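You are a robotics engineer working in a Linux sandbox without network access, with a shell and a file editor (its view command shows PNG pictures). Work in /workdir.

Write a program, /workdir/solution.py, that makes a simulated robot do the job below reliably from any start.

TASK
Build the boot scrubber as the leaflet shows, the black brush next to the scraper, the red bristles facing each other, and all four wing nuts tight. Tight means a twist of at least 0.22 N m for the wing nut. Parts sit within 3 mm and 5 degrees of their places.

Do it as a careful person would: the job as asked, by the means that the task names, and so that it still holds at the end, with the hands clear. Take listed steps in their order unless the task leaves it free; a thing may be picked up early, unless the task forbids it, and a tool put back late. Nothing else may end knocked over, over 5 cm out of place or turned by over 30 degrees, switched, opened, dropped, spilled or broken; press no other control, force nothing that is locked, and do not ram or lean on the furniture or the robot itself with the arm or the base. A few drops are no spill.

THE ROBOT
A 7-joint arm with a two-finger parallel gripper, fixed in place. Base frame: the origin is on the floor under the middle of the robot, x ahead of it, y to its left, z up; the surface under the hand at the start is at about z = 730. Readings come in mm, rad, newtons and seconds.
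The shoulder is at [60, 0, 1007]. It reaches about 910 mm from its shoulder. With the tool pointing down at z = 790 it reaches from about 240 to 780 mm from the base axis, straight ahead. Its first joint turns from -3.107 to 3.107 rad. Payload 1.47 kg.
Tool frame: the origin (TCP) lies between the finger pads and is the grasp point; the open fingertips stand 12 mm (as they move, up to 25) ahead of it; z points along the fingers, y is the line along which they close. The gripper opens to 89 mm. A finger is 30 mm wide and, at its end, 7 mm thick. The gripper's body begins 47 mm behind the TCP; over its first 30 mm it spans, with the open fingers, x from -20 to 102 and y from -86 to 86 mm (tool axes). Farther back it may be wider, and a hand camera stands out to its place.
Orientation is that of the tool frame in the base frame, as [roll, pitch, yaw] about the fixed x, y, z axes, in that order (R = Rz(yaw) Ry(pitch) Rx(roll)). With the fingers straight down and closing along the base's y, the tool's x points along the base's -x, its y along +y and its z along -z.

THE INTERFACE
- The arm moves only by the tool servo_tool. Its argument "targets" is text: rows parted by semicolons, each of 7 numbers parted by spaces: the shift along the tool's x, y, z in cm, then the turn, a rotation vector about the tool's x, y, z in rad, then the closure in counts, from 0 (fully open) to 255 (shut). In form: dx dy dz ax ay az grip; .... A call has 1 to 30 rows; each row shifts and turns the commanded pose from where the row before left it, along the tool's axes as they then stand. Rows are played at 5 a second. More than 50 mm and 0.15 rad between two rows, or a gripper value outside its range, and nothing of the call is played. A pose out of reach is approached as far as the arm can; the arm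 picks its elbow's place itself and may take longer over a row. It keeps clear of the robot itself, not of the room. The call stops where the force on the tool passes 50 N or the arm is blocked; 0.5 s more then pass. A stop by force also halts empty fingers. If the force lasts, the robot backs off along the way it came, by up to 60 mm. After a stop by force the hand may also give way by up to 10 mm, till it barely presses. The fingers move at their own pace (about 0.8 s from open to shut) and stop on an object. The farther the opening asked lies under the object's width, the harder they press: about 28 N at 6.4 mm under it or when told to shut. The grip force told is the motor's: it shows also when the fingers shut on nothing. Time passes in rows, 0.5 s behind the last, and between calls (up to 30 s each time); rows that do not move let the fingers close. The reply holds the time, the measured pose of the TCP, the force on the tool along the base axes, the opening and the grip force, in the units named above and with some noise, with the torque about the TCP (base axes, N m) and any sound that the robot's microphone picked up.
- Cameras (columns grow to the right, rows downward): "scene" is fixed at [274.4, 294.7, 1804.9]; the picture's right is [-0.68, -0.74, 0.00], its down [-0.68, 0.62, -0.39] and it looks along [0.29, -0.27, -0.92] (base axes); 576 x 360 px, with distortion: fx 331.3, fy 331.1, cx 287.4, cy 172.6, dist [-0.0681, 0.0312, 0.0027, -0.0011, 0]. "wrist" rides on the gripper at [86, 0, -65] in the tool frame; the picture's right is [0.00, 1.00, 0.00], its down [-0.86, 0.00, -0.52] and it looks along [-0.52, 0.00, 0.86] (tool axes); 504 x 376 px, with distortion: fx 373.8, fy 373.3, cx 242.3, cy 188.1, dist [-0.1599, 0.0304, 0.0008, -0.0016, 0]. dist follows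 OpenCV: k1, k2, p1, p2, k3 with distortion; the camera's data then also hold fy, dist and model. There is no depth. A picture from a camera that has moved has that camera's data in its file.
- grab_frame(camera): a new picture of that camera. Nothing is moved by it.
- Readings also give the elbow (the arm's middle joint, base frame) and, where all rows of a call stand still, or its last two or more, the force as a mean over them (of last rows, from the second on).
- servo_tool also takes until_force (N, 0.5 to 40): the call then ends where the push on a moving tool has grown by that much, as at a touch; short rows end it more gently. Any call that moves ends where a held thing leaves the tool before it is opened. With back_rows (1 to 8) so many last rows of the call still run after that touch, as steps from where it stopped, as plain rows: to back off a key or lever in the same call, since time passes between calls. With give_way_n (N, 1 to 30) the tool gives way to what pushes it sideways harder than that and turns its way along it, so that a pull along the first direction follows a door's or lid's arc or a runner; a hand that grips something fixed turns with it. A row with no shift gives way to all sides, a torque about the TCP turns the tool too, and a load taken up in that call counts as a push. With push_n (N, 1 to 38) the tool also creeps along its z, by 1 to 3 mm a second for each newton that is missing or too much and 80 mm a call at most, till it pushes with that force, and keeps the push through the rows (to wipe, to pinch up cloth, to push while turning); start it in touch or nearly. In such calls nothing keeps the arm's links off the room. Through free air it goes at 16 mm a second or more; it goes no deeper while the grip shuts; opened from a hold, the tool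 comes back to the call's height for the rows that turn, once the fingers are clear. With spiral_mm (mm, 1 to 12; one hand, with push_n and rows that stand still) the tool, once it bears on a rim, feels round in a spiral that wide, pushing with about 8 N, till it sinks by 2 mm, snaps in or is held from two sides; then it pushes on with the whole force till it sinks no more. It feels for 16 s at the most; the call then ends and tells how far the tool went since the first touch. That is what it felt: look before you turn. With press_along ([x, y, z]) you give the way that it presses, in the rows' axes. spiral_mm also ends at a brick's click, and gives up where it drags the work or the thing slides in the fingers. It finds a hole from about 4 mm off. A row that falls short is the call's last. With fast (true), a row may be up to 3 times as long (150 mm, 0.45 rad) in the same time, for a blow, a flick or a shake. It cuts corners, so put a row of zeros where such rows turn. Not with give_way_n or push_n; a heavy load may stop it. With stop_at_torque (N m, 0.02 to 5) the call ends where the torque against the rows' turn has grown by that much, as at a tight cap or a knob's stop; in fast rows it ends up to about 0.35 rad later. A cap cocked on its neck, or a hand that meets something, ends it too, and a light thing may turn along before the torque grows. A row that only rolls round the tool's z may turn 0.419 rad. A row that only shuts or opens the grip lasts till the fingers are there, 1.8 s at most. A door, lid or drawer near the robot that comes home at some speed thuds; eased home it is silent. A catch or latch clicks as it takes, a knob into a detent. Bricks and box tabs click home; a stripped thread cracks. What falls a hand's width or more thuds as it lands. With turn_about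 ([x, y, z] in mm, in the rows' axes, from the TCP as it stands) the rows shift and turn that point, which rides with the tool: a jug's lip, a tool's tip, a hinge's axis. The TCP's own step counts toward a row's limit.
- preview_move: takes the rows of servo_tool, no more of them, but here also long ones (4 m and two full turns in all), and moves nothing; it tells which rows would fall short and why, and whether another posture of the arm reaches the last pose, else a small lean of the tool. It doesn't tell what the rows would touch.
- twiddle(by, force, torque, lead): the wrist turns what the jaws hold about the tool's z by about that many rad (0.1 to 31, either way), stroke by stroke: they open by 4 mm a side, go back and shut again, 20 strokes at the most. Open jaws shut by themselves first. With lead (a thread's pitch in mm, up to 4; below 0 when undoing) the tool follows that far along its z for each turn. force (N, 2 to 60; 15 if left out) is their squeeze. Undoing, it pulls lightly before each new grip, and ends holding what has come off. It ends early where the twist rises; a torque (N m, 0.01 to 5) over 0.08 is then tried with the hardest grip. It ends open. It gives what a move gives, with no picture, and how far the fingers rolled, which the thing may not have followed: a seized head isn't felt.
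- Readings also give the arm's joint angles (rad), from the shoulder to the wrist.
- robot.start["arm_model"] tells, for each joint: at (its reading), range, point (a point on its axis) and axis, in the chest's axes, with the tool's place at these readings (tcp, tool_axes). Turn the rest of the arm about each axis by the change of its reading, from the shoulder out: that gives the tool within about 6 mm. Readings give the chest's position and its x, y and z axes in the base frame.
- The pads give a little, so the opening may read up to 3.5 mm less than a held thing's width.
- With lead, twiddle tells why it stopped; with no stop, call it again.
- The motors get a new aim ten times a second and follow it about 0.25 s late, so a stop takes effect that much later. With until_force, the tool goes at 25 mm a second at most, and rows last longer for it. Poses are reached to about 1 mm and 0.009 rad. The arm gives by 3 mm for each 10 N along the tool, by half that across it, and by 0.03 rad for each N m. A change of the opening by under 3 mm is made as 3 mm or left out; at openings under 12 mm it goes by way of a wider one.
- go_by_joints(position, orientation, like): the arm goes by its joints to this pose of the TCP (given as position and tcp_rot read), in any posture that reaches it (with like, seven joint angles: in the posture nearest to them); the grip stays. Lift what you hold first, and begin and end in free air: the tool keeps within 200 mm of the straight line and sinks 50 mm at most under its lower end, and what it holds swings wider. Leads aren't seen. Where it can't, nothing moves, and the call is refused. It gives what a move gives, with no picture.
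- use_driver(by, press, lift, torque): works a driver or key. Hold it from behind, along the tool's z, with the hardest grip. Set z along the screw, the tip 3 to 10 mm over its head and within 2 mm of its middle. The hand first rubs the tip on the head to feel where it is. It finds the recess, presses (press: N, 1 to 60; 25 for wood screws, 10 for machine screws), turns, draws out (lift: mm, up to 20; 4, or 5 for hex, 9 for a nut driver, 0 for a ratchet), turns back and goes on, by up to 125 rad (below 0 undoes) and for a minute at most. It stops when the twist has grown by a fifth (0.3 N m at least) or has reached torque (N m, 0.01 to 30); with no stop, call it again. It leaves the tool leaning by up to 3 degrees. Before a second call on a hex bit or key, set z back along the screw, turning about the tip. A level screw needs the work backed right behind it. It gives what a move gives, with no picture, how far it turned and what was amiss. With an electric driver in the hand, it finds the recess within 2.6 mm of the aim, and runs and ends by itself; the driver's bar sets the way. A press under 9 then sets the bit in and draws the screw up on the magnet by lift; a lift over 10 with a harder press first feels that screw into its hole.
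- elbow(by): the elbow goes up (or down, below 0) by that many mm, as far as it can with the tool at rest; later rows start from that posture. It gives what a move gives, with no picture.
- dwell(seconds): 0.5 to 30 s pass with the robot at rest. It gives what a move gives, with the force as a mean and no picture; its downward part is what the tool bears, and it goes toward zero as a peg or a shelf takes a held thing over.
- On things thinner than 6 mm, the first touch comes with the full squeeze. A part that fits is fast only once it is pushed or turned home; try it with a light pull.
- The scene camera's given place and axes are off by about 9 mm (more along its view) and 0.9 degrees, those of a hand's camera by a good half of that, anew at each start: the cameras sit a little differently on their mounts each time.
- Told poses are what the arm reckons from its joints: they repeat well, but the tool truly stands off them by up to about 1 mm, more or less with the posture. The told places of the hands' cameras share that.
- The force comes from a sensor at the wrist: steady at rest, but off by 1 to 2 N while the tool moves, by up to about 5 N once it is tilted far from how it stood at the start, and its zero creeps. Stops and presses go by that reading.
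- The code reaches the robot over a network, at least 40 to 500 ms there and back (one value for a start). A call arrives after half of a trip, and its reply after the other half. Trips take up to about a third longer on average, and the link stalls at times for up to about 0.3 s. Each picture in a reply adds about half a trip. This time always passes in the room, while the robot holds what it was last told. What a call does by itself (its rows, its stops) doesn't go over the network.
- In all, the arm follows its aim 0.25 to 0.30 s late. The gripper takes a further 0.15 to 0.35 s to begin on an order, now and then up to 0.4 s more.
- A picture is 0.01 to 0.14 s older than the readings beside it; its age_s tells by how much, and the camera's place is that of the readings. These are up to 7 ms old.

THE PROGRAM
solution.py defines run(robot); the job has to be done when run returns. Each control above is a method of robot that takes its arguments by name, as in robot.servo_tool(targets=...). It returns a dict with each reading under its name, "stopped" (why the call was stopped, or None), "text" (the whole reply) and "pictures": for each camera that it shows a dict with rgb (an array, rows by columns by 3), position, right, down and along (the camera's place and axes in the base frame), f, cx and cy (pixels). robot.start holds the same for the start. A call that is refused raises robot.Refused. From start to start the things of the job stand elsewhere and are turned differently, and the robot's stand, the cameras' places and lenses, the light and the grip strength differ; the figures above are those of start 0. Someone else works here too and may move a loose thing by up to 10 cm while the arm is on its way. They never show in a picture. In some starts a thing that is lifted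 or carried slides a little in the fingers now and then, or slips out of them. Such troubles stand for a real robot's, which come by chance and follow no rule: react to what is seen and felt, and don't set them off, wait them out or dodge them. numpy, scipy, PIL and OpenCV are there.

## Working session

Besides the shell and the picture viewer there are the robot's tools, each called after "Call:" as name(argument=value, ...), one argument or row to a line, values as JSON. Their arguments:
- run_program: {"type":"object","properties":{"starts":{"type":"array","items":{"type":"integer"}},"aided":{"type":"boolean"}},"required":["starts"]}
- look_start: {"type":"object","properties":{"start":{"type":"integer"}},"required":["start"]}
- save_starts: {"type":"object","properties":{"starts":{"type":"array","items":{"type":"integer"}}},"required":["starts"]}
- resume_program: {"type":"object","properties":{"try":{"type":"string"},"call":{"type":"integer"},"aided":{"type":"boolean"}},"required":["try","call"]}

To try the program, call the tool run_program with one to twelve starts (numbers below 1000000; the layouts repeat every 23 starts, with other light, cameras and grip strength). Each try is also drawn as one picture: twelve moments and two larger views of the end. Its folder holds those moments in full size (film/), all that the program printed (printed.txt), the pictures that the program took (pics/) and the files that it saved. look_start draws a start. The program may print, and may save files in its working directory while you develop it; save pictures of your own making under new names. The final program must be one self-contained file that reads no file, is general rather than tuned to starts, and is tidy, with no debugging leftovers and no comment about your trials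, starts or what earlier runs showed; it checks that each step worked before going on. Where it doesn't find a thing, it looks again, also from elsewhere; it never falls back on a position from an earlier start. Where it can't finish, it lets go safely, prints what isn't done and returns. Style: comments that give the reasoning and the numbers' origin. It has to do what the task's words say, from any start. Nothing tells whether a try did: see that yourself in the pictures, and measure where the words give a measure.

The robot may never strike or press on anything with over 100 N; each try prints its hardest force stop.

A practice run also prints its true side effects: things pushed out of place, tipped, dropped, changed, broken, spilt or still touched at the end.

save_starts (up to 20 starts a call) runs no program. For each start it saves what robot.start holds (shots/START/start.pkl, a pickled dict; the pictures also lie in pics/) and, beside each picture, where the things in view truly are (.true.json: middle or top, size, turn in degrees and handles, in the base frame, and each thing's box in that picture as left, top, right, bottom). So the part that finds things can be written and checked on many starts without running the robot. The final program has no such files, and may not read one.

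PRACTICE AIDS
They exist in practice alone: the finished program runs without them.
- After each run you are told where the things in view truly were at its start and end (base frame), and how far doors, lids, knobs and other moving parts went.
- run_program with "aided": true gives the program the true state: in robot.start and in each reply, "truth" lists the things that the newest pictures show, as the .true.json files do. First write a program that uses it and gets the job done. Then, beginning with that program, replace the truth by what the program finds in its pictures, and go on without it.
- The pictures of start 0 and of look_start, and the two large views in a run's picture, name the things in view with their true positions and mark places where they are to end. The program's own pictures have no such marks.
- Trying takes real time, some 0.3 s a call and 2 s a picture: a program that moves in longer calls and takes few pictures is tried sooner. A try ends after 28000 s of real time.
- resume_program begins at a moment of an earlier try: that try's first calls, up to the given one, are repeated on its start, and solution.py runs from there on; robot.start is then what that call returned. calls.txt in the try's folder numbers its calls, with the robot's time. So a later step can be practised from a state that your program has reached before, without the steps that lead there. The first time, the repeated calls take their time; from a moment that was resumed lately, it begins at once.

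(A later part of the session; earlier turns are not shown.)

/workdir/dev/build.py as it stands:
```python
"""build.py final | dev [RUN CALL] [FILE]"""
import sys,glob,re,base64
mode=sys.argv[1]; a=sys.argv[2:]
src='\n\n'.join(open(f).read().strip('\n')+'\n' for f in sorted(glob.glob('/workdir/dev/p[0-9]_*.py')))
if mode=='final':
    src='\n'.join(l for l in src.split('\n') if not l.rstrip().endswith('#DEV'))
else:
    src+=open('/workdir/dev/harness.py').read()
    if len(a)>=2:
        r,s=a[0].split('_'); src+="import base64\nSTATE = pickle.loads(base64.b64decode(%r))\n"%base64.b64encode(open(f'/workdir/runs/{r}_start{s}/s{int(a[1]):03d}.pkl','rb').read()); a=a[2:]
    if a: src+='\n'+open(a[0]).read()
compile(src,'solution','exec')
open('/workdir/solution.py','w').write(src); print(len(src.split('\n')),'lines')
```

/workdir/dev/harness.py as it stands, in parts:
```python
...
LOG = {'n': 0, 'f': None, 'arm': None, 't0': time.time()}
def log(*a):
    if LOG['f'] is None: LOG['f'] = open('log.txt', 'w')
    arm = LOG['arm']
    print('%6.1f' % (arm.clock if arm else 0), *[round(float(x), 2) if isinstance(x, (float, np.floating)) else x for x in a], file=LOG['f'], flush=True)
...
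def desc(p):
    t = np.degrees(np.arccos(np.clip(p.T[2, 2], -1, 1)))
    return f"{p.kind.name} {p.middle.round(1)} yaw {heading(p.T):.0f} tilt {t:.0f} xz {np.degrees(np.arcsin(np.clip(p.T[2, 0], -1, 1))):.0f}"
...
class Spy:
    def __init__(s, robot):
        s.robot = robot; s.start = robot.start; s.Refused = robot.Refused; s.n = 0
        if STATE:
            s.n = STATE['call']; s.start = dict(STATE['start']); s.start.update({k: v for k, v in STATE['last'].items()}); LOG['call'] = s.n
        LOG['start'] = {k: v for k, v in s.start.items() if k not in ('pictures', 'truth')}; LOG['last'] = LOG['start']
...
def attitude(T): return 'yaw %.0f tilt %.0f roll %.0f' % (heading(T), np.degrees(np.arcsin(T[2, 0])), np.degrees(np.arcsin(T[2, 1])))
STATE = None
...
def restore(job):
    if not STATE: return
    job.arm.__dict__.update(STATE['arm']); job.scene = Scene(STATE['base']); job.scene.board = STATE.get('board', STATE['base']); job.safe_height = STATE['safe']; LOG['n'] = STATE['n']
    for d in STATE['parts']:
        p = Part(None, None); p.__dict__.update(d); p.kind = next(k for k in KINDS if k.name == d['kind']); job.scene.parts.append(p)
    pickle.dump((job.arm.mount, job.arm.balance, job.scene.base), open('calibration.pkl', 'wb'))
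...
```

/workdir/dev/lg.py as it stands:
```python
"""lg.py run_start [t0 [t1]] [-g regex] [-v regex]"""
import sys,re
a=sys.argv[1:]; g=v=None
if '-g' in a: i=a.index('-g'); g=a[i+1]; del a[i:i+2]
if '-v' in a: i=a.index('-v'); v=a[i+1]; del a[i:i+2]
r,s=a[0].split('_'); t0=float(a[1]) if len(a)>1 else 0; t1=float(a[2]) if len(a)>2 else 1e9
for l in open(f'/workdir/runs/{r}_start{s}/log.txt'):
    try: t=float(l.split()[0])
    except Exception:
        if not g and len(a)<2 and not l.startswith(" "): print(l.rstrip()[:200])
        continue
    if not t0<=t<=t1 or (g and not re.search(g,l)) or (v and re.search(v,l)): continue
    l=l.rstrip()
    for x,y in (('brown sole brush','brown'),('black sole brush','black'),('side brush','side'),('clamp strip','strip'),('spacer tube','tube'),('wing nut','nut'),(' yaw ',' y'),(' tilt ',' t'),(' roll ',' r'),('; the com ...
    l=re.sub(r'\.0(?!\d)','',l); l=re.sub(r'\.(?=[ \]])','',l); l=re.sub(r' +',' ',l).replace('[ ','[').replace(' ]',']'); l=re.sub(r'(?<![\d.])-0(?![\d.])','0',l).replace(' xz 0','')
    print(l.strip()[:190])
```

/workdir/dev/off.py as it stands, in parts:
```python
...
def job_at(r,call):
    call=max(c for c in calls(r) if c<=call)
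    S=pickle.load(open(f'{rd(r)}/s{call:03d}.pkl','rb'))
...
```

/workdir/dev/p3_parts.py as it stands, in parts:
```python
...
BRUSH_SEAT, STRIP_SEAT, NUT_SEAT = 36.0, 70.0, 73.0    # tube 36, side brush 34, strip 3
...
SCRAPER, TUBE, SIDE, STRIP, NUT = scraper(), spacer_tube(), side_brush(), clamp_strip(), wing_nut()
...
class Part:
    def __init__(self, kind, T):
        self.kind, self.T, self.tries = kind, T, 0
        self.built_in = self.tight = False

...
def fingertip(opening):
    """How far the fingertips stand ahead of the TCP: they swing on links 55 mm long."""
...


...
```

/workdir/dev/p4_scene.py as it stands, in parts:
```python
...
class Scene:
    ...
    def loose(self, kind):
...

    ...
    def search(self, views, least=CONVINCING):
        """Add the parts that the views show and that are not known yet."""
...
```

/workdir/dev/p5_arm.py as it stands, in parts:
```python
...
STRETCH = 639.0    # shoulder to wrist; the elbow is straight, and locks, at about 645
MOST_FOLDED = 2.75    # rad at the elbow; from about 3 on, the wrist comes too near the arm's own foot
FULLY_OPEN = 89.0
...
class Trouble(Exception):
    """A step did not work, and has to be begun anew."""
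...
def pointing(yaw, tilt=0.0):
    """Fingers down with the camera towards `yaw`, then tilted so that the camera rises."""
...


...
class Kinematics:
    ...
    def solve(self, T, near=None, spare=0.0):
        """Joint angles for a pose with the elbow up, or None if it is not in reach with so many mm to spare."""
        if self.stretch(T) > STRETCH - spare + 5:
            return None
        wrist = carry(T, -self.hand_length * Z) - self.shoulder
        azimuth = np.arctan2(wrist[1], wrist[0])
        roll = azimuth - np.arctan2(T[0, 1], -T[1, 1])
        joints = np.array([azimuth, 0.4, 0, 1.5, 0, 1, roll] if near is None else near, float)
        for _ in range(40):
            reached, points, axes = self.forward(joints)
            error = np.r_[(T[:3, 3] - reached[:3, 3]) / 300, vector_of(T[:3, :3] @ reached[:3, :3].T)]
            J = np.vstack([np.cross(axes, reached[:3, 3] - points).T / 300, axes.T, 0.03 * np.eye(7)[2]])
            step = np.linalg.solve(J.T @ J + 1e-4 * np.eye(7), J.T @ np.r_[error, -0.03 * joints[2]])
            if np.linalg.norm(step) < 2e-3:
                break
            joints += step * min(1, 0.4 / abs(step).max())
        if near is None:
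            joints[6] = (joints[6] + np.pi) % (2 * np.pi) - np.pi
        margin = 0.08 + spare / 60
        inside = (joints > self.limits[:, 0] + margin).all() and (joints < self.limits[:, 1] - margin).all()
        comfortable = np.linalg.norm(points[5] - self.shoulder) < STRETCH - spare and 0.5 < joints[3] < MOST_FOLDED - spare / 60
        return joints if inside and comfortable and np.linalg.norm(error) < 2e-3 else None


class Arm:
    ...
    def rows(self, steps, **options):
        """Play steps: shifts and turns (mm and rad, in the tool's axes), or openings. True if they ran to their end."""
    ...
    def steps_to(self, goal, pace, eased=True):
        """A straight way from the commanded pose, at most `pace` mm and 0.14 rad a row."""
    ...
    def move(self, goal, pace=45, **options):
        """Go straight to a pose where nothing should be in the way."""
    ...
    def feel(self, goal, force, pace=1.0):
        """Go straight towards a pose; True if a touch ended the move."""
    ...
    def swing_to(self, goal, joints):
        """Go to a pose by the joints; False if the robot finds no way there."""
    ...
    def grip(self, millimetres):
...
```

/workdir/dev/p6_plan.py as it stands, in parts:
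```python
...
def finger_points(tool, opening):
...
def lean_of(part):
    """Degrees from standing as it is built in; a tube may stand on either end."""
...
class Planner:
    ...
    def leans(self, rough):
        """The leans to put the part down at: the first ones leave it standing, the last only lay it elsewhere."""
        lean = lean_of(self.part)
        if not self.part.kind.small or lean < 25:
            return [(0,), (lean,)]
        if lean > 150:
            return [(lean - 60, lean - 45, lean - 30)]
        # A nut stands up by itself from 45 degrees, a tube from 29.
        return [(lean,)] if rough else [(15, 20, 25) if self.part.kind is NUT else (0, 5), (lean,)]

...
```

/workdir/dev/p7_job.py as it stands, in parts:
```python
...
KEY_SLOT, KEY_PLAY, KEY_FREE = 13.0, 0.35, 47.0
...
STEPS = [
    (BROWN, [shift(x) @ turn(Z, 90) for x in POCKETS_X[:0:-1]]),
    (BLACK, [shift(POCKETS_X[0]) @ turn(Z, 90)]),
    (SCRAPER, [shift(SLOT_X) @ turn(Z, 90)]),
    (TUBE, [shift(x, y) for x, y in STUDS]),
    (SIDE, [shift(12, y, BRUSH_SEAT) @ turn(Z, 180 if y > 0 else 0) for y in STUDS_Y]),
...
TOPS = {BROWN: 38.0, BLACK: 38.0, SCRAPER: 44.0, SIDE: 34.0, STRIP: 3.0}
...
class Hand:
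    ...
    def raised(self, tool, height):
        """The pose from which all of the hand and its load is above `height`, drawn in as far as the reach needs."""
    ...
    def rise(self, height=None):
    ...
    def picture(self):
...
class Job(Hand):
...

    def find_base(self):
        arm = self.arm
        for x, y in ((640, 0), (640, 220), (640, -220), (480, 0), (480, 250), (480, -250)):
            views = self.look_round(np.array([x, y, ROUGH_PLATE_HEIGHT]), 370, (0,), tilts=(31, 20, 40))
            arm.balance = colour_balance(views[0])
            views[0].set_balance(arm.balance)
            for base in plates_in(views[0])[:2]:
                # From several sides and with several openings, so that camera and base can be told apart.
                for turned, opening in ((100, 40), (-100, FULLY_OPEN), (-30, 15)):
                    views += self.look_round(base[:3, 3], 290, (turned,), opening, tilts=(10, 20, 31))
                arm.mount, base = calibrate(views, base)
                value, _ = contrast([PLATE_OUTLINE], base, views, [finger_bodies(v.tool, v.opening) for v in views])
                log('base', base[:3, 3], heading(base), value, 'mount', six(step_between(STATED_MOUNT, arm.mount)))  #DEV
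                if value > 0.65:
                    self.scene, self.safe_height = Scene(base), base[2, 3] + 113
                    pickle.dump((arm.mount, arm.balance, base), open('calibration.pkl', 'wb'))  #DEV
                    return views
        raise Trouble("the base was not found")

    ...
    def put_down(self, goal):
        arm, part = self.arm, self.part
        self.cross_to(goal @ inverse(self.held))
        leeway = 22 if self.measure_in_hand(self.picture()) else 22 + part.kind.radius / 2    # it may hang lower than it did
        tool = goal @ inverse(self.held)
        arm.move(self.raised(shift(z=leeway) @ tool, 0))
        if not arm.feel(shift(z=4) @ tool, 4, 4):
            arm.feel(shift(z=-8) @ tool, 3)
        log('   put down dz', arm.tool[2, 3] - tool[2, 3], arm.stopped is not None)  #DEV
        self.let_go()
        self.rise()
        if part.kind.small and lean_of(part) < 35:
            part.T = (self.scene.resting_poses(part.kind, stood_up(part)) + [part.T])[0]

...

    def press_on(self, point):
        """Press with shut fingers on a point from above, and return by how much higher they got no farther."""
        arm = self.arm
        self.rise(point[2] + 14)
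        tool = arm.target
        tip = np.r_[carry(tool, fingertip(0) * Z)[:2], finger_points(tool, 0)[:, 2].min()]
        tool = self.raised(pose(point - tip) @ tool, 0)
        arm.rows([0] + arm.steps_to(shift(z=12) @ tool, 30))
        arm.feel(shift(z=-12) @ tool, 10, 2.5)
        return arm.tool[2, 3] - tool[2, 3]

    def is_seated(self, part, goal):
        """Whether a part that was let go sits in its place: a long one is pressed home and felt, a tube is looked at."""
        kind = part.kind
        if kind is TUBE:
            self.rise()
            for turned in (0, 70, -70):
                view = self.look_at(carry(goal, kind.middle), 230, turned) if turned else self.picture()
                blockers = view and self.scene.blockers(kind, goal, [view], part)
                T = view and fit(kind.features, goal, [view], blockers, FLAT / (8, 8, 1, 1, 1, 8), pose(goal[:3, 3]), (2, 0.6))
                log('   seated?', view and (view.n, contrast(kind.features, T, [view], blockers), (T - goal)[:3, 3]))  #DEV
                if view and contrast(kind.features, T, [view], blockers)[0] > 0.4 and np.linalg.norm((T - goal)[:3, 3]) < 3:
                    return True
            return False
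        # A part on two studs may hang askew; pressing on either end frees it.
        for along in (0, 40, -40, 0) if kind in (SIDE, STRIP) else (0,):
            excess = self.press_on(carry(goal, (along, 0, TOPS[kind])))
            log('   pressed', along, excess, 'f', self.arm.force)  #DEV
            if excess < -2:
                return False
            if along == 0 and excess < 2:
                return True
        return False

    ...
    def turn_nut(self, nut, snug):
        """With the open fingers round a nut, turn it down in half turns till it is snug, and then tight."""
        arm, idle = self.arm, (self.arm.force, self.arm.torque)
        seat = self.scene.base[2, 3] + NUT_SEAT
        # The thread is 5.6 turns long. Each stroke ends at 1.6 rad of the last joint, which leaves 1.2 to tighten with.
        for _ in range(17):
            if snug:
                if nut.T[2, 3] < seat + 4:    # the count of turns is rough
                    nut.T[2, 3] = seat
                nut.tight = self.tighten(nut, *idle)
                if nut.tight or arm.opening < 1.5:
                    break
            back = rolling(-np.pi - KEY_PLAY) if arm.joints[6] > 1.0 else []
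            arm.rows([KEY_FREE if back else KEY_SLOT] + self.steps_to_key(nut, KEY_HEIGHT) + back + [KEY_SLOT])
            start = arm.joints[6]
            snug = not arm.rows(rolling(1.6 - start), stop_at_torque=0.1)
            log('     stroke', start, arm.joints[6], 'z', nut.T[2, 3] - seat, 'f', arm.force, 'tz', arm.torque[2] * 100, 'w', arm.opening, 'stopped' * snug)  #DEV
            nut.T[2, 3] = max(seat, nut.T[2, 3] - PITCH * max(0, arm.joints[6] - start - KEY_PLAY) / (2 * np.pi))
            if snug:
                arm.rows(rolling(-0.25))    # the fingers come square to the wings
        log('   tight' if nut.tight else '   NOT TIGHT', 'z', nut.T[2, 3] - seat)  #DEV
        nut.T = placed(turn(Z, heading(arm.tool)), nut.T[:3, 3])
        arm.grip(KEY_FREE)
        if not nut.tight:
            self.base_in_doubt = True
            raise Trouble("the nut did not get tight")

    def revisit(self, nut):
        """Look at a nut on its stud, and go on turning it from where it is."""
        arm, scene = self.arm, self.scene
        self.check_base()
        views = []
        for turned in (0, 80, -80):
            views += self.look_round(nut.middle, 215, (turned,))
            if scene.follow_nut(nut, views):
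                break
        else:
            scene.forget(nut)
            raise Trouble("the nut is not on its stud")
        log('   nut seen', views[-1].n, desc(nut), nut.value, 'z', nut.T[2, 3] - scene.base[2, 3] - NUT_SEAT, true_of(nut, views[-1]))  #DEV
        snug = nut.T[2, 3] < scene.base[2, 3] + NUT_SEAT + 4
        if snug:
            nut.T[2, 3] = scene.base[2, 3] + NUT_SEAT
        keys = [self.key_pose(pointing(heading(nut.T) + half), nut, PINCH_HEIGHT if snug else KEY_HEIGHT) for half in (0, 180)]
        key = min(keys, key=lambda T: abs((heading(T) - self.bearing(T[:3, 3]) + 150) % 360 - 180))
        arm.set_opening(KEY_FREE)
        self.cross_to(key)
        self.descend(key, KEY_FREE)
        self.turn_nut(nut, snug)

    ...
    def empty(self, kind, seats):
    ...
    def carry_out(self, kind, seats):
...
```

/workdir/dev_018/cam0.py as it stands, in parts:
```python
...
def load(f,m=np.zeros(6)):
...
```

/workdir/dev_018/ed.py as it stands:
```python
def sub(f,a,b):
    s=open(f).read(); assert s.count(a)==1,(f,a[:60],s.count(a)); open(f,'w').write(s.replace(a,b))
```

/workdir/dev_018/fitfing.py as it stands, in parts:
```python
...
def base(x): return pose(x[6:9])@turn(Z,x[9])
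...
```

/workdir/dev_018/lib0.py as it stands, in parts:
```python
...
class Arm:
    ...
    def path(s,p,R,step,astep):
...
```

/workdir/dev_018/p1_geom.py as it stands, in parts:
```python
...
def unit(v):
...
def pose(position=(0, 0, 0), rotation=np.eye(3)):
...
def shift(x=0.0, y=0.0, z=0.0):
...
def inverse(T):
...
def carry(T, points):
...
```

Call:
resume_program(
  try="020_start74",
  call=199,
  aided=true,
)

```text
start 74: the program ran to its end; ended at 368 s after 6 calls; force stops 0; side effects: scrub side0 is still touched; picture: runs/021_start74/film.png
truly, at the start (base frame, mm): black sole brush middle [789.0, -338.0, 760.0], turned -118.0 degrees; brown sole brush middle [706.0, -359.0, 760.0], turned -90.0 degrees; brown sole brush middle [634.0, -359.0, 760.0], turned -90.0 degrees; mud scraper middle [573.0, -359.0, 766.0], turned -90.0 degrees; side brush middle [698.0, 287.0, 758.0], turned -90.0 degrees; clamp strip middle [698.0, 113.0, 751.0], turned -90.0 degrees; side brush middle [698.0, 195.0, 758.0], turned -90.0 degrees; clamp strip middle [698.0, -231.0, 751.0], turned -90.0 degrees; spacer tube middle [578.0, 257.0, 759.0], turned 92.0 degrees; spacer tube middle [533.0, 240.0, 759.0], turned -90.0 degrees; spacer tube middle [434.0, 104.0, 748.0], turned 15.0 degrees; spacer tube middle [498.0, 7.0, 759.0], turned -155.0 degrees; wing nut middle [522.0, -134.0, 749.0], turned -180.0 degrees; wing nut middle [474.0, -234.0, 737.0], turned -117.0 degrees; wing nut middle [528.0, -377.0, 749.0], turned -121.0 degrees; wing nut middle [442.0, -401.0, 738.0], turned -67.0 degrees
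truly, at the end (base frame, mm): black sole brush middle [624.0, -59.0, 767.0], turned -90.0 degrees; brown sole brush middle [748.0, -59.0, 767.0], turned -90.0 degrees; brown sole brush middle [686.0, -59.0, 767.0], turned 90.0 degrees; mud scraper middle [575.0, -59.0, 773.0], turned -90.0 degrees; side brush middle [685.0, -137.0, 801.0], turned 90.0 degrees; clamp strip middle [698.0, 113.0, 751.0], turned -90.0 degrees; side brush middle [685.0, 19.0, 801.0], turned -90.0 degrees; clamp strip middle [698.0, -231.0, 751.0], turned -90.0 degrees; spacer tube middle [753.0, -151.0, 766.0], turned 58.0 degrees; spacer tube middle [753.0, 33.0, 766.0], turned -116.0 degrees; spacer tube middle [618.0, 33.0, 766.0], turned -2.0 degrees; spacer tube middle [618.0, -151.0, 766.0], turned -171.0 degrees; wing nut middle [524.0, -134.0, 749.0], turned -180.0 degrees; wing nut middle [474.0, -234.0, 737.0], turned -117.0 degrees; wing nut middle [529.0, -374.0, 749.0], turned -121.0 degrees; wing nut middle [442.0, -401.0, 738.0], turned -67.0 degrees
['stopped', 'text', 'clock', 'position', 'tcp_rot', 'wrist_force', 'wrist_torque', 'grip_width', 'gripper_force', 'joint angles', 'elbow', "joints allow a turn about the tool's z of", 'chest position', 'chest axes', 'stopped in row 8', 'truth', 'pictures', 'arm_model']
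start [685.8, -137.9, 845.9] [-3.142, -0.003, 0.002] f [1.6, -0.1, -1.3] t [-0.05, -0.17, -0.01] w 56.7 stopped in row 8: the force on the tool changed by as much as was asked; the commanded pose now lies on the row's line, as far along as the tool got [([686.0, -138.0, 831.0], 4), ([685.0, 19.0, 801.0], 2)]
[([686.0, -138.0, 831.0], 4, 90.0), ([685.0, 19.0, 801.0], 2, -90.0), ([753.0, -151.0, 766.0], 0, 58.0), ([753.0, 33.0, 766.0], 0, -116.0), ([618.0, 33.0, 766.0], 0, -2.0), ([617.0, -151.0, 766.0], 0, -171.0)]
push10 [685.8, -137.8, 845.7] [3.138, -0.007, 0.002] f [-1.7, 0.3, 8.1] t [-0.1, 0.3, -0.03] w 56.7 None [([686.0, -138.0, 831.0], 4), ([685.0, 19.0, 801.0], 2)]
push10 [685.8, -137.9, 845.5] [3.138, -0.007, 0.002] f [-2.0, 0.4, 8.2] t [-0.1, 0.27, -0.03] w 56.7 None [([686.0, -138.0, 831.0], 5), ([685.0, 19.0, 801.0], 2)]
push10 giveway [685.9, -137.9, 845.2] [3.138, -0.014, 0.001] f [0.3, -0.4, 7.7] t [-0.13, 0.22, 0.01] w 56.7 None [([686.0, -138.0, 831.0], 5), ([685.0, 19.0, 801.0], 2)]
push20 [685.4, -137.1, 815.5] [3.142, -0.019, 0.002] f [-1.9, 0.8, 7.1] t [-0.07, -0.13, -0.01] w 56.7 None [([685.0, -137.0, 801.0], 0), ([685.0, 19.0, 801.0], 2)]
[([685.0, -137.0, 801.0], 0, 90.0), ([685.0, 19.0, 801.0], 2, -90.0), ([753.0, -151.0, 766.0], 0, 58.0), ([753.0, 33.0, 766.0], 0, -116.0), ([618.0, 33.0, 766.0], 0, -2.0), ([618.0, -151.0, 766.0], 0, -171.0)]
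```

```bash
cd /workdir/dev; cat > t2.py <<'EOF'
from off import *
import dv
job=job_at('020_77',10**4); K=job.kinematics
dv.MOST_FOLDED=3.3
for r in (240,260,280,300,320,340,360):
    print(r,[None if (q:=K.solve(pose((r,0,z))@pointing(0))) is None else q[[1,3,5]].round(2).tolist() for z in (755,790,880)])
print(K.limits)
for d in sorted(glob.glob('/workdir/shots/*/start.pkl'))+sorted(glob.glob('/workdir/runs/0[12]*/s*[0-9].pkl')):
    if 'runs' in d and int(os.path.basename(d)[1:4])>30: continue
    S=pickle.load(open(d,'rb')); S=S.get('start',S)
    if abs(S['joint angles'][2])>0.3: print(d[9:],S['position'],np.round(S['joint angles'],2).tolist())
EOF
python3 t2.py 2>&1 | head -60; grep -h "left the tool\|slipped\|thud" ../runs/01[89]*/log.txt ../runs/020*/log.txt | wc -l; for d in ../runs/01[6-9]* ../runs/020*; do grep -H "left the tool\|slipped\|thud" $d/log.txt | cut -c9-130; done
```

```text
240 [None, None, [-1.13, 3.08, 1.2]]
260 [None, None, [-0.99, 3.03, 1.11]]
280 [None, None, [-0.87, 2.98, 1.03]]
300 [[-0.22, 3.06, 0.31], [-0.43, 3.05, 0.52], [-0.75, 2.93, 0.97]]
320 [[-0.16, 2.99, 0.31], [-0.34, 2.98, 0.5], [-0.65, 2.87, 0.92]]
340 [[-0.09, 2.92, 0.31], [-0.26, 2.91, 0.48], [-0.56, 2.81, 0.89]]
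360 [[-0.04, 2.85, 0.32], [-0.19, 2.85, 0.48], [-0.47, 2.75, 0.86]]
[[-3.05  3.05]
 [-2.02  2.06]
 [-3.05  3.05]
 [-0.05  3.16]
 [-3.05  3.05]
 [-1.66  3.11]
 [-3.05  3.05]]
shots/10/start.pkl [455.1, -87.4, 1014.3] [-1.71, -0.83, 1.1, 2.11, 0.72, 1.51, 2.3]
shots/12/start.pkl [373.1, 176.4, 1086.8] [1.06, -0.45, -0.42, 2.09, -0.18, 1.47, -2.45]
shots/14/start.pkl [414.8, -336.0, 1025.6] [-1.23, 0.04, 0.48, 1.83, -0.02, 1.28, 2.4]
shots/16/start.pkl [458.5, -64.2, 1013.8] [-1.68, -0.87, 1.1, 2.1, 0.75, 1.54, 2.34]
shots/17/start.pkl [324.4, 154.1, 1082.3] [1.04, -0.64, -0.35, 2.23, -0.21, 1.52, -2.38]
shots/20/start.pkl [425.3, 10.1, 1021.9] [1.37, -0.86, -0.96, 2.21, -0.67, 1.53, -2.49]
shots/21/start.pkl [403.2, 125.5, 1033.4] [1.25, -0.55, -0.72, 2.21, -0.36, 1.37, -2.46]
shots/3/start.pkl [448.5, 115.3, 995.7] [1.67, -0.68, -1.11, 2.16, -0.61, 1.37, -2.33]
shots/5/start.pkl [457.6, -71.4, 1080.9] [-1.68, -0.77, 1.02, 1.93, 0.64, 1.65, 2.39]
shots/9/start.pkl [434.9, -158.2, 1052.7] [-0.76, -0.26, 0.32, 2.05, 0.08, 1.34, 2.67]
Traceback (most recent call last):
  File "/workdir/dev/t2.py", line 9, in <module>
    if 'runs' in d and int(os.path.basename(d)[1:4])>30: continue
                       ~~~^^^^^^^^^^^^^^^^^^^^^^^^^^
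ValueError: invalid literal for int() with base 10: '0.p'
48
016_start6/log.txt:1090.5 SOUND ['heard: thud']
016_start6/log.txt:1092.3 TROUBLE a move was stopped (the held thing left the tool; the commanded pose is now the measured
018_start10/log.txt: 122.1 TROUBLE it slipped in the fingers
018_start10/log.txt: 124.5 TROUBLE in recover it slipped in the fingers
018_start10/log.txt: 127.4 TROUBLE in recover it slipped in the fingers
018_start10/log.txt: 130.3 TROUBLE in recover it slipped in the fingers
018_start2/log.txt: 590.1 SOUND ['heard: thud']
018_start2/log.txt: 592.0 TROUBLE a move was stopped (stopped in row 5: the held thing left the tool; the commanded pose i
018_start2/log.txt: 665.1 SOUND ['heard: thud']
018_start2/log.txt: 666.7 TROUBLE a move was stopped (the held thing left the tool; the commanded pose is now the measured
018_start4/log.txt: 143.1 TROUBLE it slipped in the fingers
018_start4/log.txt: 145.4 TROUBLE in recover it slipped in the fingers
018_start4/log.txt: 149.2 TROUBLE in recover it slipped in the fingers
018_start4/log.txt: 153.0 TROUBLE in recover it slipped in the fingers
018_start4/log.txt: 877.5 SOUND ['heard: thud']
018_start4/log.txt: 879.1 TROUBLE a move was stopped (the held thing left the tool; the commanded pose is now the measured
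018_start8/log.txt: 169.9 TROUBLE a move was stopped (stopped in row 5: the held thing left the tool; the commanded pose i
018_start8/log.txt: 192.3 SOUND ['heard: thud']
018_start8/log.txt: 194.7 TROUBLE a move was stopped (the held thing left the tool; the commanded pose is now the measured
019_start51/log.txt:  88.4 TROUBLE a move was stopped (stopped in row 5: the held thing left the tool; the commanded pose 
019_start51/log.txt: 213.7 SOUND ['heard: thud']
019_start51/log.txt: 215.0 TROUBLE a move was stopped (the held thing left the tool; the commanded pose is now the measure
019_start57/log.txt: 659.8 TROUBLE a move was stopped (stopped in row 6: the held thing left the tool; the commanded pose 
019_start57/log.txt:1151.4 TROUBLE a move was stopped (stopped in row 5: the held thing left the tool; the commanded pose 
019_start57/log.txt:1173.6 SOUND ['heard: thud']
019_start57/log.txt:1175.1 TROUBLE a move was stopped (the held thing left the tool; the commanded pose is now the measure
019_start60/log.txt: 284.8 SOUND ['heard: thud']
019_start60/log.txt: 286.6 TROUBLE a move was stopped (stopped in row 5: the held thing left the tool; the commanded pose 
019_start60/log.txt: 397.1 TROUBLE a move was stopped (stopped in row 5: the held thing left the tool; the commanded pose 
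019_start60/log.txt: 917.0 TROUBLE a move was stopped (stopped in row 5: the held thing left the tool; the commanded pose 
019_start60/log.txt:1373.5 TROUBLE a move was stopped (stopped in row 5: the held thing left the tool; the commanded pose 
019_start63/log.txt: 237.8 TROUBLE a move was stopped (stopped in row 5: the held thing left the tool; the commanded pose 
019_start67/log.txt: 381.5 TROUBLE a move was stopped (stopped in row 5: the held thing left the tool; the commanded pose 
020_start69/log.txt: 742.0 SOUND ['heard: thud']
020_start69/log.txt: 744.4 TROUBLE a move was stopped (the held thing left the tool; the commanded pose is now the measure
020_start69/log.txt: 926.1 SOUND ['heard: thud']
020_start69/log.txt: 932.4 TROUBLE a move was stopped (stopped in row 1: the held thing left the tool; the commanded pose 
020_start70/log.txt: 191.7 TROUBLE a move was stopped (stopped in row 5: the held thing left the tool; the commanded pose 
020_start72/log.txt:1008.6 SOUND ['heard: thud']
020_start72/log.txt:1010.7 TROUBLE a move was stopped (stopped in row 6: the held thing left the tool; the commanded pose 
020_start77/log.txt: 581.1 TROUBLE a move was stopped (stopped in row 4: the held thing left the tool; the commanded pose 
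020_start77/log.txt:1169.5 SOUND ['heard: thud']
020_start77/log.txt:1172.2 TROUBLE a move was stopped (the held thing left the tool; the commanded pose is now the measure
020_start80/log.txt: 154.3 TROUBLE a move was stopped (stopped in row 5: the held thing left the tool; the commanded pose 
020_start80/log.txt: 479.2 TROUBLE a move was stopped (stopped in row 5: the held thing left the tool; the commanded pose 
020_start80/log.txt: 552.3 TROUBLE a move was stopped (stopped in row 5: the held thing left the tool; the commanded pose 
020_start80/log.txt: 605.6 TROUBLE a move was stopped (stopped in row 5: the held thing left the tool; the commanded pose 
020_start80/log.txt: 821.1 TROUBLE a move was stopped (stopped in row 5: the held thing left the tool; the commanded pose 
020_start80/log.txt:1608.8 TROUBLE a move was stopped (stopped in row 5: the held thing left the tool; the commanded pose 
020_start81/log.txt: 727.7 TROUBLE a move was stopped (stopped in row 8: the held thing left the tool; the commanded pose 
```

```bash
cd /workdir/dev; cat > t11.py <<'EOF'
import glob,sys,re
for d in sorted(sum([glob.glob('/workdir/runs/'+p+'*') for p in sys.argv[1:]],[])):
    try: L=open(d+'/log.txt').read().split('\n')
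    except: continue
    tr=open(d+'/trace.txt').read().split('\n')
    for i,l in enumerate(L):
        if 'TROUBLE' in l and ('left the tool' in l or 'slipped out' in l):
            t=float(l.split()[0])
            back=[x for x in L[:i] if ' plan ' in x][-1]; f=[x for x in L[:i] if 'fetch' in x][-1]; g=[x for x in L[:i] if ' grip ' in x][-1]
            row=[x for x in tr if x and abs(float(x.split()[1])-t)<0.05][0]
            pos=re.search(r'\} (\[.*?\])',row).group(1)
            nxt=[x for x in L[i:i+14] if 'found' in x or ' seen' in x][:1]
            print(d[14:],t,'thud'*('thud' in L[i-1]),'|',re.sub(r' +',' ',f[13:f.index('call')]),'|',re.sub(r' +',' ',back[15:]).split('->')[0],'| dt %.0f'%(t-float(g.split()[0])),row.split()[2][:5],pos,'=>',re.sub(r' +',' ',nxt[0][7:]).split('|')[0] if nxt else '')
EOF
python3 t11.py 016 018 019 020 | sed 's/\.[0-9]\+//g; s/wing //g; s/spacer //g; s/tilt /t/g; s/roll /r/g; s/yaw /y/g' | cut -c1-250
```

```text
016_start6 1092 thud | nut [ 450 -259 738] y141 t91 xz -1  | stage y-141 t0 r0 w 37 49 cost 30 grounded  | dt 4 go_by [424, -254, 947] =>  found nut [ 540 -230. 749] y-81 t92 xz 18 0 
018_start2 592 thud | nut [450. -78 740] y9 t0 xz -0  | final y-170 t-0 r0 w 3 18 cost 0  | dt 2 servo [447, -75, 896] =>  seen 67 nut [529 -15 749] y14 t89 xz 3 [0, 0] 
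018_start2 666 thud | nut [419 -19. 740] y23 t0 xz 0  | final y26 t-0 r0 w 3 18 cost 0  | dt 3 go_by [578, -42, 904] =>  seen 75 nut [450 -75. 745] y-168 t159 xz 18 [0, 0] 
018_start4 879 thud | nut [ 447 -226 743] y-48 t24 xz 23  | final y-47 t-0 r0 w 3 18 cost 0  | dt 4 go_by [534, -215, 900] =>  seen 72 nut [ 499. -459 749] y128 t89 xz 9 [0, 0] 
018_start8 169  | black sole brush [ 876 -174 754] y129 t5 xz 5  | stage y-60 t29 r-14 w 44 70 cost 165 rough  | dt 2 servo [858, -160, 895] =>  found black sole brush [ 886 -174 749] y118 t0 xz 0 1 
018_start8 194 thud | black sole brush [ 886 -174 749] y118 t0 xz 0  | stage y-73 t28 r-20 w 44 70 cost 177 rough  | dt 4 go_by [701, -214, 947] =>  found black sole brush [ 756. -203 761. ] y134 t0 xz 0 1 
019_start51 88  | brown sole brush [ 711 -365 759] y88 t29 xz -3  | final y-90 t10 r-0 w 40 58 cost 24  | dt 2 servo [695, -317, 892] =>  found brown sole brush [ 705 -338 760] y88 t0 xz -0 0 
019_start51 215 thud | tube [434 104 748] y-1 t0 xz -0  | final y15 t-0 r0 w 20 38 cost 0  | dt 3 go_by [532, 69, 912] =>  seen 28 tube [499 7 759] y-8 t0 xz -0 [1, 1] 
019_start57 659  | nut [ 498. -136 749] y142 t90 xz 17  | stage y-119 t0 r0 w 37 49 cost 50 grounded  | dt 2 servo [491, -148, 932] =>  seen 59 nut [ 453 -266 738] y85 t88 xz 4 [0, 0] 
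019_start57 1151  | nut [446 -29 738] y-92 t88 xz 18  | stage y-4 t0 r0 w 37 49 cost 30 grounded  | dt 2 servo [450, -30, 886] =>  seen 100 nut [ 428 -364 738] y129 t90 xz -17 [0, 0] 
019_start57 1175 thud | nut [ 428 -366 738] y128 t87 xz -1  | stage y39 t0 r0 w 37 49 cost 30 grounded  | dt 4 go_by [420, -326, 934] =>  found nut [428 -42 736] y-70 t119 xz -1 0 
019_start60 286 thud | tube [562 389. 759] y0 t0 xz -0  | final y45 t-0 r0 w 20 38 cost 0  | dt 2 servo [561, 389, 906] =>  seen 33 tube [465 425 740] y80 t90 xz -3 [1, 1] 
019_start60 397  | side brush [698 293 758] y179 t0 xz 0  | final y0 t0 r-0 w 57 75 cost 0  | dt 2 servo [687, 290, 892] =>  seen 45 side brush [699 385 758] y-179 t0 xz -0 [0, 0] 
019_start60 917  | nut [ 511 -254 749] y-179 t91 xz 15  | stage y91 t0 r0 w 37 49 cost 30 grounded  | dt 2 servo [508, -238, 911] =>  seen 72 nut [ 499 -105 751] y140 t0 xz 0 [0, 0] 
019_start60 1373  | nut [448 -20 736] y-85 t119 xz 1  | stage y6 t0 r0 w 39 51 cost 30 grounded  | dt 2 servo [461, -18, 878] =>  found nut [468 -2 742. ] y139 t64 xz 14 0 
019_start63 237  | scraper [ 574. -359 766] y90 t0 xz 0  | final y-90 t-0 r0 w 4 22 cost 0  | dt 2 servo [573, -358, 901] =>  found scraper [ 579 -359 765] y90 t0 xz -0 0 
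019_start67 381  | side brush [698 338 758] y180 t0 xz 0  | final y180 t-5 r-0 w 57 75 cost 5  | dt 2 servo [685, 331, 894] =>  found side brush [691 331 758] y178 t0 xz -0 0 
020_start69 744 thud | nut [ 449 -168 738] y66 t85 xz -20  | stage y22 t0 r0 w 37 49 cost 34 grounded  | dt 5 go_by [417, -139, 925] =>  seen 60 nut [ 450. -322. 738] y28 t95 xz -4 [0, 0] 
020_start69 932  | nut [ 420 -278 738] y21 t90 xz 17  | stage y-70 t0 r0 w 37 49 cost 30 grounded  | dt 9 servo [440, -198, 971] =>  seen 69 nut [ 467 -378 738] y-81 t90 xz 3 [0, 0] 
020_start70 191  | scraper [ 571 -358 764] y90 t0 xz 0  | final y-90 t-0 r-0 w 4 22 cost 0  | dt 2 servo [572, -358, 901] =>  found scraper [ 571 -359 764] y90 t0 xz 0 0 
020_start72 1010 thud | nut [ 447. -269 738] y-114 t89 xz 17  | stage y-22 t0 r0 w 37 49 cost 30 grounded  | dt 8 servo [441, -200, 819] =>  found nut [ 334 -370 737] y165 t118 xz -1 0 
020_start77 581  | nut [ 483 -158 747] y-32 t72 xz 65  | stage y180 t0 r0 w 39 46 cost 80 grounded  | dt 1 servo [472, -165, 849] =>  seen 66 nut [ 473 -211 738] y-17 t91 xz 1 [0, 0] 
020_start77 1172 thud | nut [446. -18 738] y88 t91 xz -17  | stage y3 t0 r0 w 37 49 cost 30 grounded  | dt 5 go_by [407, -22, 923] =>  found nut [311. -94 739. ] y122 t88 xz -17 0 
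020_start80 154  | black sole brush [389 -69 750] y-10 t0 xz -0  | final y-9 t5 r0 w 40 58 cost 46  | dt 2 servo [423, -73, 888] =>  found black sole brush [388 -69 749] y169 t0 xz 0 0 
020_start80 479  | clamp strip [699. 162 752] y0 t0 xz 0  | final y0 t-0 r8 w 28 46 cost 32  | dt 2 servo [697, 166, 883] =>  seen 53 clamp strip [ 699 -181 751] y0 t0 xz -0 [0, 0] 
020_start80 552  | nut [ 435. -172 738] y76 t92 xz -0  | stage y-13 t0 r0 w 39 51 cost 30  | dt 2 servo [447, -175, 896] =>  seen 60 nut [ 500 -137 749] y-38 t91 xz -10 [0, 0] 
020_start80 605  | nut [ 404 -109 740] y143 t0 xz -0  | final y-39 t-0 r0 w 3 18 cost 0  | dt 2 servo [404, -109, 882] =>  seen 65 nut [ 464 -188 738. ] y63 t93 xz 1 [0, 0] 
020_start80 821  | nut [449 -49 737] y85 t120 xz -3  | stage y-6 t0 r0 w 39 51 cost 30 grounded  | dt 2 servo [460, -49, 877] =>  seen 76 nut [ 455 -267 739] y-95 t83 xz 1 [0, 0] 
020_start80 1608  | nut [404 -9 736] y82 t119 xz 0  | stage y-8 t0 r0 w 39 51 cost 30 grounded  | dt 2 servo [416, -10, 884] =>  seen 150 nut [ 431 -367 738. ] y129 t94 xz 6 [0, 0] 
020_start81 727  | nut [ 510 -139 749] y143 t89 xz 16  | stage y52 t0 r0 w 37 49 cost 30 grounded  | dt 2 servo [517, -128, 962] =>  seen 63 nut [ 481 -397 739] y-174 t85 xz -17 [0, 0] 
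```

```bash
cd /workdir/dev; cat > x1.py <<'EOF'
MOST_FOLDED = 3.2
def run(robot):
    robot = Spy(robot); job = Job(robot); arm = job.arm; K = job.kinematics
    print(arm.joints)
    T = pose((480, 0, 1000)) @ pointing(0)
    print('swing', arm.swing_to(T, K.solve(T)), arm.joints.round(2).tolist(), arm.clock)
    for (x, y), yaw, tilt in [((330, -95), 0, 0), ((313, -95), 100, 0), ((300, -60), -120, 0), ((295, 0), 0, 0), ((280, 0), 0, -15), ((270, 0), 0, -25), ((290, 0), 160, 15), ((300, 0), 90, 0)]:
        T = pose((x, y, 775)) @ pointing(yaw, tilt); A = shift(z=110) @ T
        q = K.solve(T); print((x, y), yaw, tilt, 'q', None if q is None else q.round(2).tolist())
        qa = K.solve(A, q)
        if qa is None: continue
        try:
            if not arm.swing_to(A, qa): print('  refused'); continue
            arm.move(T); print('  reached', (arm.tool - T)[:3, 3], arm.joints.round(2).tolist(), arm.force)
            arm.move(A)
        except Trouble as t: print('  ', t, (arm.tool - T)[:3, 3], arm.joints.round(2).tolist())
    T = pose((400, 0, 950)) @ pointing(0); arm.swing_to(T, K.solve(T)); arm.picture()
EOF
python3 build.py dev x1.py
```

```text
2103 lines
```

Call:
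run_program(
  starts=[89],
  aided=true,
)

```text
start 89: the program ran to its end; ended at 50 s after 27 calls; force stops 0; side effects: none; picture: runs/022_start89/film.png
truly, at the start (base frame, mm): black sole brush middle [778.0, -309.0, 760.0], turned -90.0 degrees; brown sole brush middle [706.0, -309.0, 760.0], turned -90.0 degrees; brown sole brush middle [634.0, -309.0, 760.0], turned -90.0 degrees; mud scraper middle [573.0, -309.0, 766.0], turned -90.0 degrees; side brush middle [698.0, 338.0, 758.0], turned -90.0 degrees; clamp strip middle [698.0, 163.0, 751.0], turned -90.0 degrees; side brush middle [698.0, 246.0, 758.0], turned -90.0 degrees; clamp strip middle [698.0, -181.0, 751.0], turned -90.0 degrees; spacer tube middle [548.0, 407.0, 739.0], turned 1.0 degrees; spacer tube middle [533.0, 290.0, 759.0], turned -90.0 degrees; spacer tube middle [568.0, 249.0, 759.0], turned 27.0 degrees; spacer tube middle [519.0, 119.0, 759.0], turned 37.0 degrees; wing nut middle [547.0, -184.0, 749.0], turned 18.0 degrees; wing nut middle [518.0, -232.0, 751.0], turned -90.0 degrees; wing nut middle [436.0, -255.0, 738.0], turned -137.0 degrees; wing nut middle [506.0, -366.0, 749.0], turned -21.0 degrees
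truly, at the end (base frame, mm): black sole brush middle [778.0, -309.0, 760.0], turned -90.0 degrees; brown sole brush middle [706.0, -309.0, 760.0], turned -90.0 degrees; brown sole brush middle [634.0, -309.0, 760.0], turned -90.0 degrees; mud scraper middle [573.0, -309.0, 766.0], turned -90.0 degrees; side brush middle [698.0, 338.0, 758.0], turned -90.0 degrees; clamp strip middle [698.0, 163.0, 751.0], turned -90.0 degrees; side brush middle [698.0, 246.0, 758.0], turned -90.0 degrees; clamp strip middle [698.0, -181.0, 751.0], turned -90.0 degrees; spacer tube middle [548.0, 407.0, 739.0], turned 1.0 degrees; spacer tube middle [533.0, 290.0, 759.0], turned -90.0 degrees; spacer tube middle [568.0, 249.0, 759.0], turned 27.0 degrees; spacer tube middle [519.0, 119.0, 759.0], turned 37.0 degrees; wing nut middle [547.0, -184.0, 749.0], turned 18.0 degrees; wing nut middle [518.0, -232.0, 751.0], turned -90.0 degrees; wing nut middle [436.0, -255.0, 738.0], turned -137.0 degrees; wing nut middle [506.0, -366.0, 749.0], turned -21.0 degrees
[ 1.4  1.1 -2.   2.2  0.9  1.6  2.3]
swing True [0.02, -0.18, -0.01, 2.14, -0.0, 1.18, 0.0] 3.8
(330, -95) 0 0 q [-0.34, -0.17, -0.0, 2.9, 0.0, 0.41, -0.34]
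  reached [-0.2  0.4 -0.1] [-0.32, -0.17, -0.01, 2.9, -0.01, 0.42, -0.33] [0.2 0.1 0.3]
(313, -95) 100 0 q [-0.36, -0.22, -0.0, 2.95, 0.0, 0.41, -2.1]
  reached [-0.3  0.   0. ] [-0.32, -0.23, -0.04, 2.96, -0.02, 0.42, -2.09] [ 0.4 -0.1 -0.1]
(300, -60) -120 0 q [-0.25, -0.31, -0.0, 3.03, 0.0, 0.42, 1.85]
  reached [-0.5  0.2  0. ] [-0.28, -0.31, 0.04, 3.03, 0.04, 0.43, 1.83] [0.2 0.2 0.4]
(295, 0) 0 0 q [-0.0, -0.37, -0.0, 3.07, 0.0, 0.44, -0.0]
  reached [-0.9  0.  -0.6] [0.0, -0.37, 0.0, 3.07, 0.0, 0.44, 0.0] [ 0.2  0.  -0.1]
(280, 0) 0 -15 q [-0.0, -0.22, -0.0, 2.9, 0.0, 0.73, -0.0]
  reached [-0.3  0.4  0. ] [0.0, -0.22, 0.0, 2.89, 0.0, 0.73, 0.0] [ 0.9  0.3 -0.3]
(270, 0) 0 -25 q [-0.0, -0.1, -0.0, 2.78, 0.0, 0.89, -0.0]
  reached [0.  0.1 0.6] [0.0, -0.09, -0.0, 2.77, 0.0, 0.9, -0.0] [ 0.1 -0.3  0.1]
(290, 0) 160 15 q [-0.05, -0.19, 0.0, 2.87, 0.12, 0.72, -2.94]
  reached [-0.4  0.1 -0.1] [-0.03, -0.19, -0.03, 2.87, 0.11, 0.72, -2.94] [0.3 0.  0. ]
(300, 0) 90 0 q [-0.0, -0.34, -0.0, 3.05, 0.0, 0.43, -1.57]
  reached [-0.2  0.1 -0.2] [0.02, -0.34, -0.03, 3.05, -0.03, 0.43, -1.55] [ 0.   0.1 -0.1]
```

```bash
cd /workdir/dev; cp -r /workdir/dev /workdir/dev_020; cat > e1.py <<'EOF'
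from ed import sub
sub('p5_arm.py','MOST_FOLDED = 2.75    # rad at the elbow; from about 3 on, the wrist comes too near the arm\'s own foot',
 'MOST_FOLDED = 2.75    # rad at the elbow with the fingers pointing outward; beyond it the wrist nears the arm\'s own foot')
sub('p5_arm.py','''        comfortable = np.linalg.norm(points[5] - self.shoulder) < STRETCH - spare and 0.5 < joints[3] < MOST_FOLDED - spare / 60
        return joints if inside and comfortable and np.linalg.norm(error) < 2e-3 else None''',
'''        stretched = np.linalg.norm(points[5] - self.shoulder) > STRETCH - spare or joints[3] < 0.5
        cramped = joints[3] > MOST_FOLDED - spare / 60 and T[:3, 2] @ unit(wrist * (1, 1, 0)) > 0.1
        return joints if inside and not stretched and not cramped and np.linalg.norm(error) < 2e-3 else None''')
sub('p6_plan.py','''        # A nut stands up by itself from 45 degrees, a tube from 29.
        return [(lean,)] if rough else [(15, 20, 25) if self.part.kind is NUT else (0, 5), (lean,)]''',
'''        if rough or self.part.kind is TUBE:
            return [(0, 5), (lean,)][rough:]
        # A nut stands up by itself from 45 degrees. From the tops of its wings, at 120, it goes by way of its side.
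        return [(15, 20, 25), (30, 35), (min(lean, 90),)]''')
sub('p7_job.py','if part.kind.small and lean_of(part) < 35:','if part.kind.small and lean_of(part) < 45:')
sub('p7_job.py','''    def press_on(self, point):
        """Press with shut fingers on a point from above, and return by how much higher they got no farther."""
        arm = self.arm
        self.rise(point[2] + 14)
        tool = arm.target
        tip = np.r_[carry(tool, fingertip(0) * Z)[:2], finger_points(tool, 0)[:, 2].min()]
        tool = self.raised(pose(point - tip) @ tool, 0)
        arm.rows([0] + arm.steps_to(shift(z=12) @ tool, 30))
        arm.feel(shift(z=-12) @ tool, 10, 2.5)
        return arm.tool[2, 3] - tool[2, 3]''',
'''    def press_on(self, point, top, force):
        """Press with shut fingers from the height `top` down to a point; returns how far above it they were stopped."""
        arm = self.arm
        self.rise(top + 14)
        tool = arm.target
        tip = np.r_[carry(tool, fingertip(0) * Z)[:2], finger_points(tool, 0)[:, 2].min()]
        tool = self.raised(pose(point - tip) @ tool, 0)
        arm.rows([0] + arm.steps_to(shift(z=top - point[2] + 10) @ tool, 30))
        if arm.opening > 3:
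            raise Trouble("the fingers closed on something")
        arm.feel(shift(z=-12) @ tool, force, 2.5)
        return arm.tool[2, 3] - tool[2, 3]''')
sub('p7_job.py','''        # A part on two studs may hang askew; pressing on either end frees it.
        for along in (0, 40, -40, 0) if kind in (SIDE, STRIP) else (0,):
            excess = self.press_on(carry(goal, (along, 0, TOPS[kind])))''',
'''        # A part on two studs may have wedged askew, high on them; a firm press on its higher end frees it.
        top = max(carry(T, kind.corners)[:, 2].max() for T in (part.T, goal))
        for along in (0, 40, -40, 0) if kind in (SIDE, STRIP) else (0,):
            excess = self.press_on(carry(goal, (along, 0, TOPS[kind])), top, 18 if along else 10)''')
sub('p3_parts.py','self.built_in = self.tight = False','self.built_in = self.run_down = self.tight = False')
sub('p7_job.py','''        snug = nut.T[2, 3] < scene.base[2, 3] + NUT_SEAT + 4
''','''        snug = nut.run_down or nut.T[2, 3] < scene.base[2, 3] + NUT_SEAT + 4
''')
sub('p7_job.py','''        arm.grip(KEY_FREE)
        if not nut.tight:''','''        nut.run_down = nut.tight
        arm.grip(KEY_FREE)
        if not nut.tight:''')
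sub('p7_job.py','''    def find_base(self):
        arm = self.arm
''','''    def find_base(self):
        arm = self.arm
        # The arm may be in any posture, so it first brings its elbow up, well over everything.
        ready = shift(480, 0, self.safe_height + 140) @ pointing(0)
        self.rise(self.safe_height + 80)
        arm.swing_to(ready, self.kinematics.solve(ready))
''')
EOF
python3 e1.py; sed -i 's/p.__dict__.update(d)/p.__dict__.update(d)/' harness.py; cat > t2.py <<'EOF'
from off import *
def show(r,call,kind=NUT):
    job=job_at(r,call)
    for part in job.scene.loose(kind):
        t=time.time(); seats=job.empty(kind,[s for k,s in STEPS if k is kind][0])
        plan=Planner(job.scene,job.kinematics,part,job.arm.target).plan(seats)
        print(r,desc(part),'->',None if plan is None else 'shove' if isinstance(plan,Shove) else (plan.final,attitude(plan.grasp.tool),plan.grasp.cost,desc(Part(kind,plan.goal)),attitude(plan.goal@inverse(part.T)@plan.grasp.tool)),round(time.time()-t,1))
for r in ('020_69','020_72','020_80','020_77'): show(r,10**4)
EOF
python3 t2.py
```

```text
020_69 wing nut [449.3  31.5 736.5] yaw 85 tilt 119 xz -0 v [0.95 0.97] -> (False, 'yaw -5 tilt 0 roll 0', np.float64(30.0), 'wing nut [449.   31.6 738.3] yaw 45 tilt 90 xz -0 v 0', 'yaw -45 tilt 29 roll 0') 3.6
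020_72 wing nut [402.1  -9.6 736.9] yaw -95 tilt 119 xz -0 v [0.97 0.98] -> (False, 'yaw -5 tilt 0 roll 0', np.float64(30.0), 'wing nut [446.4  -9.7 738.4] yaw -135 tilt 90 xz -0 v 0', 'yaw -45 tilt 29 roll -0') 3.3
020_80 wing nut [ 431.8 -367.5  738.9] yaw 128 tilt 86 xz -1 v 0.94 -> (False, 'yaw 38 tilt 0 roll 0', np.float64(30.0), 'wing nut [ 449.7 -249.9  742.3] yaw 108 tilt 15 xz -0 v 0', 'yaw 18 tilt 71 roll -0') 0.2
020_77 wing nut [310.8 -95.1 738.6] yaw 122 tilt 89 xz -18 v [0.94 0.93] -> (False, 'yaw 32 tilt 0 roll 0', np.float64(30.0), 'wing nut [446.  -58.5 742.8] yaw 145 tilt 15 xz -4 v 0', 'yaw 72 tilt 74 roll -0') 0.3
```

```bash
cd /workdir/dev; python3 - <<'EOF'
from ed import sub
sub('harness.py',"s.start = dict(STATE['start']); s.start.update({k: v for k, v in STATE['last'].items()}); LOG['call'] = s.n","LOG['call'] = s.n")
EOF
cat > x2.py <<'EOF'
STEPS = STEPS[:5]
def _b(self):
    for kind, seats in STEPS: self.carry_out(kind, seats)
Job.build = _b
EOF
python3 build.py dev 020_74 186 x2.py; for r in 72 77; do ls ../runs/020_start$r/s*.pkl | sed 's/.*\/s//; s/.pkl//' | tr '\n' ' '; echo; done; python3 lg.py 020_72 -g fetch | tail -n 30 | cut -c1-100 | head -12;  python3 lg.py 020_77 -g fetch | tail -n 34 | cut -c1-100 | head -8
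```

```text
2103 lines
016 033 042 067 089 107 124 142 159 176 192 210 226 243 260 277 326 342 390 408 458 476 492 511 527 543 559 575 591 607 623 639 655 671 687 703 719 735 751 767 783 799 815 831 847 863 879 895 
016 034 055 067 086 107 124 142 159 176 194 211 229 245 264 281 298 315 326 343 359 375 423 439 455 517 537 586 595 612 625 629 633 637 641 643 647 651 655 657 661 665 669 671 675 679 683 685 689 693 
794 fetch nut [423.7 -422.9 738.8] y153 t87 xz 5 call 390
824.9 fetch nut [447 -290.3 740.7] y114 t0 call 408
955.8 fetch nut [539.1 -382.5 749.5] y65 t91 xz -22 call 458
986.8 fetch nut [447 -269.6 738.1] y-114 t89 xz 17 call 476
1019.1 fetch nut [334.2 -370.1 737.1] y165 t118 xz -1 call 495
1048 fetch nut [447.3 -250.1 737.1] y-116 t120 xz -1 call 511
1073.2 fetch nut [446.5 -170.1 736.6] y-117 t119 xz -1 call 527
1099.3 fetch nut [446.9 -110.2 736.8] y83 t119 xz 1 call 543
1125.1 fetch nut [446.8 -29.6 736.9] y84 t119 call 559
1150.7 fetch nut [401.8 -9.9 737.5] y85 t119 xz -1 call 575
1176.9 fetch nut [446.5 -9.9 736.7] y83 t120 xz -1 call 591
1202.1 fetch nut [402.2 10.1 737.2] y-97 t119 call 607
520.1 fetch strip [695.4 313.7 752.8] y0 t0 call 298
543.8 fetch nut [470.5 3.2 738.9] y121 t89 xz -2 call 315
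559.8 fetch nut [483.9 -158.9 747.7] y-32 t72 xz 65 call 326
584 fetch nut [473.5 -212.4 739.2] y165 t87 xz 14 call 343
610.1 fetch nut [446.3 -117.9 738.4] y-117 t89 xz 16 call 359
638.5 fetch nut [446 -78.7 741.1] y133 t0 call 375
760 fetch nut [472.3 -174.3 738.7] y-9 t92 xz 1 call 423
784.1 fetch nut [446.2 -118.6 738.2] y72 t91 xz -17 call 439
```

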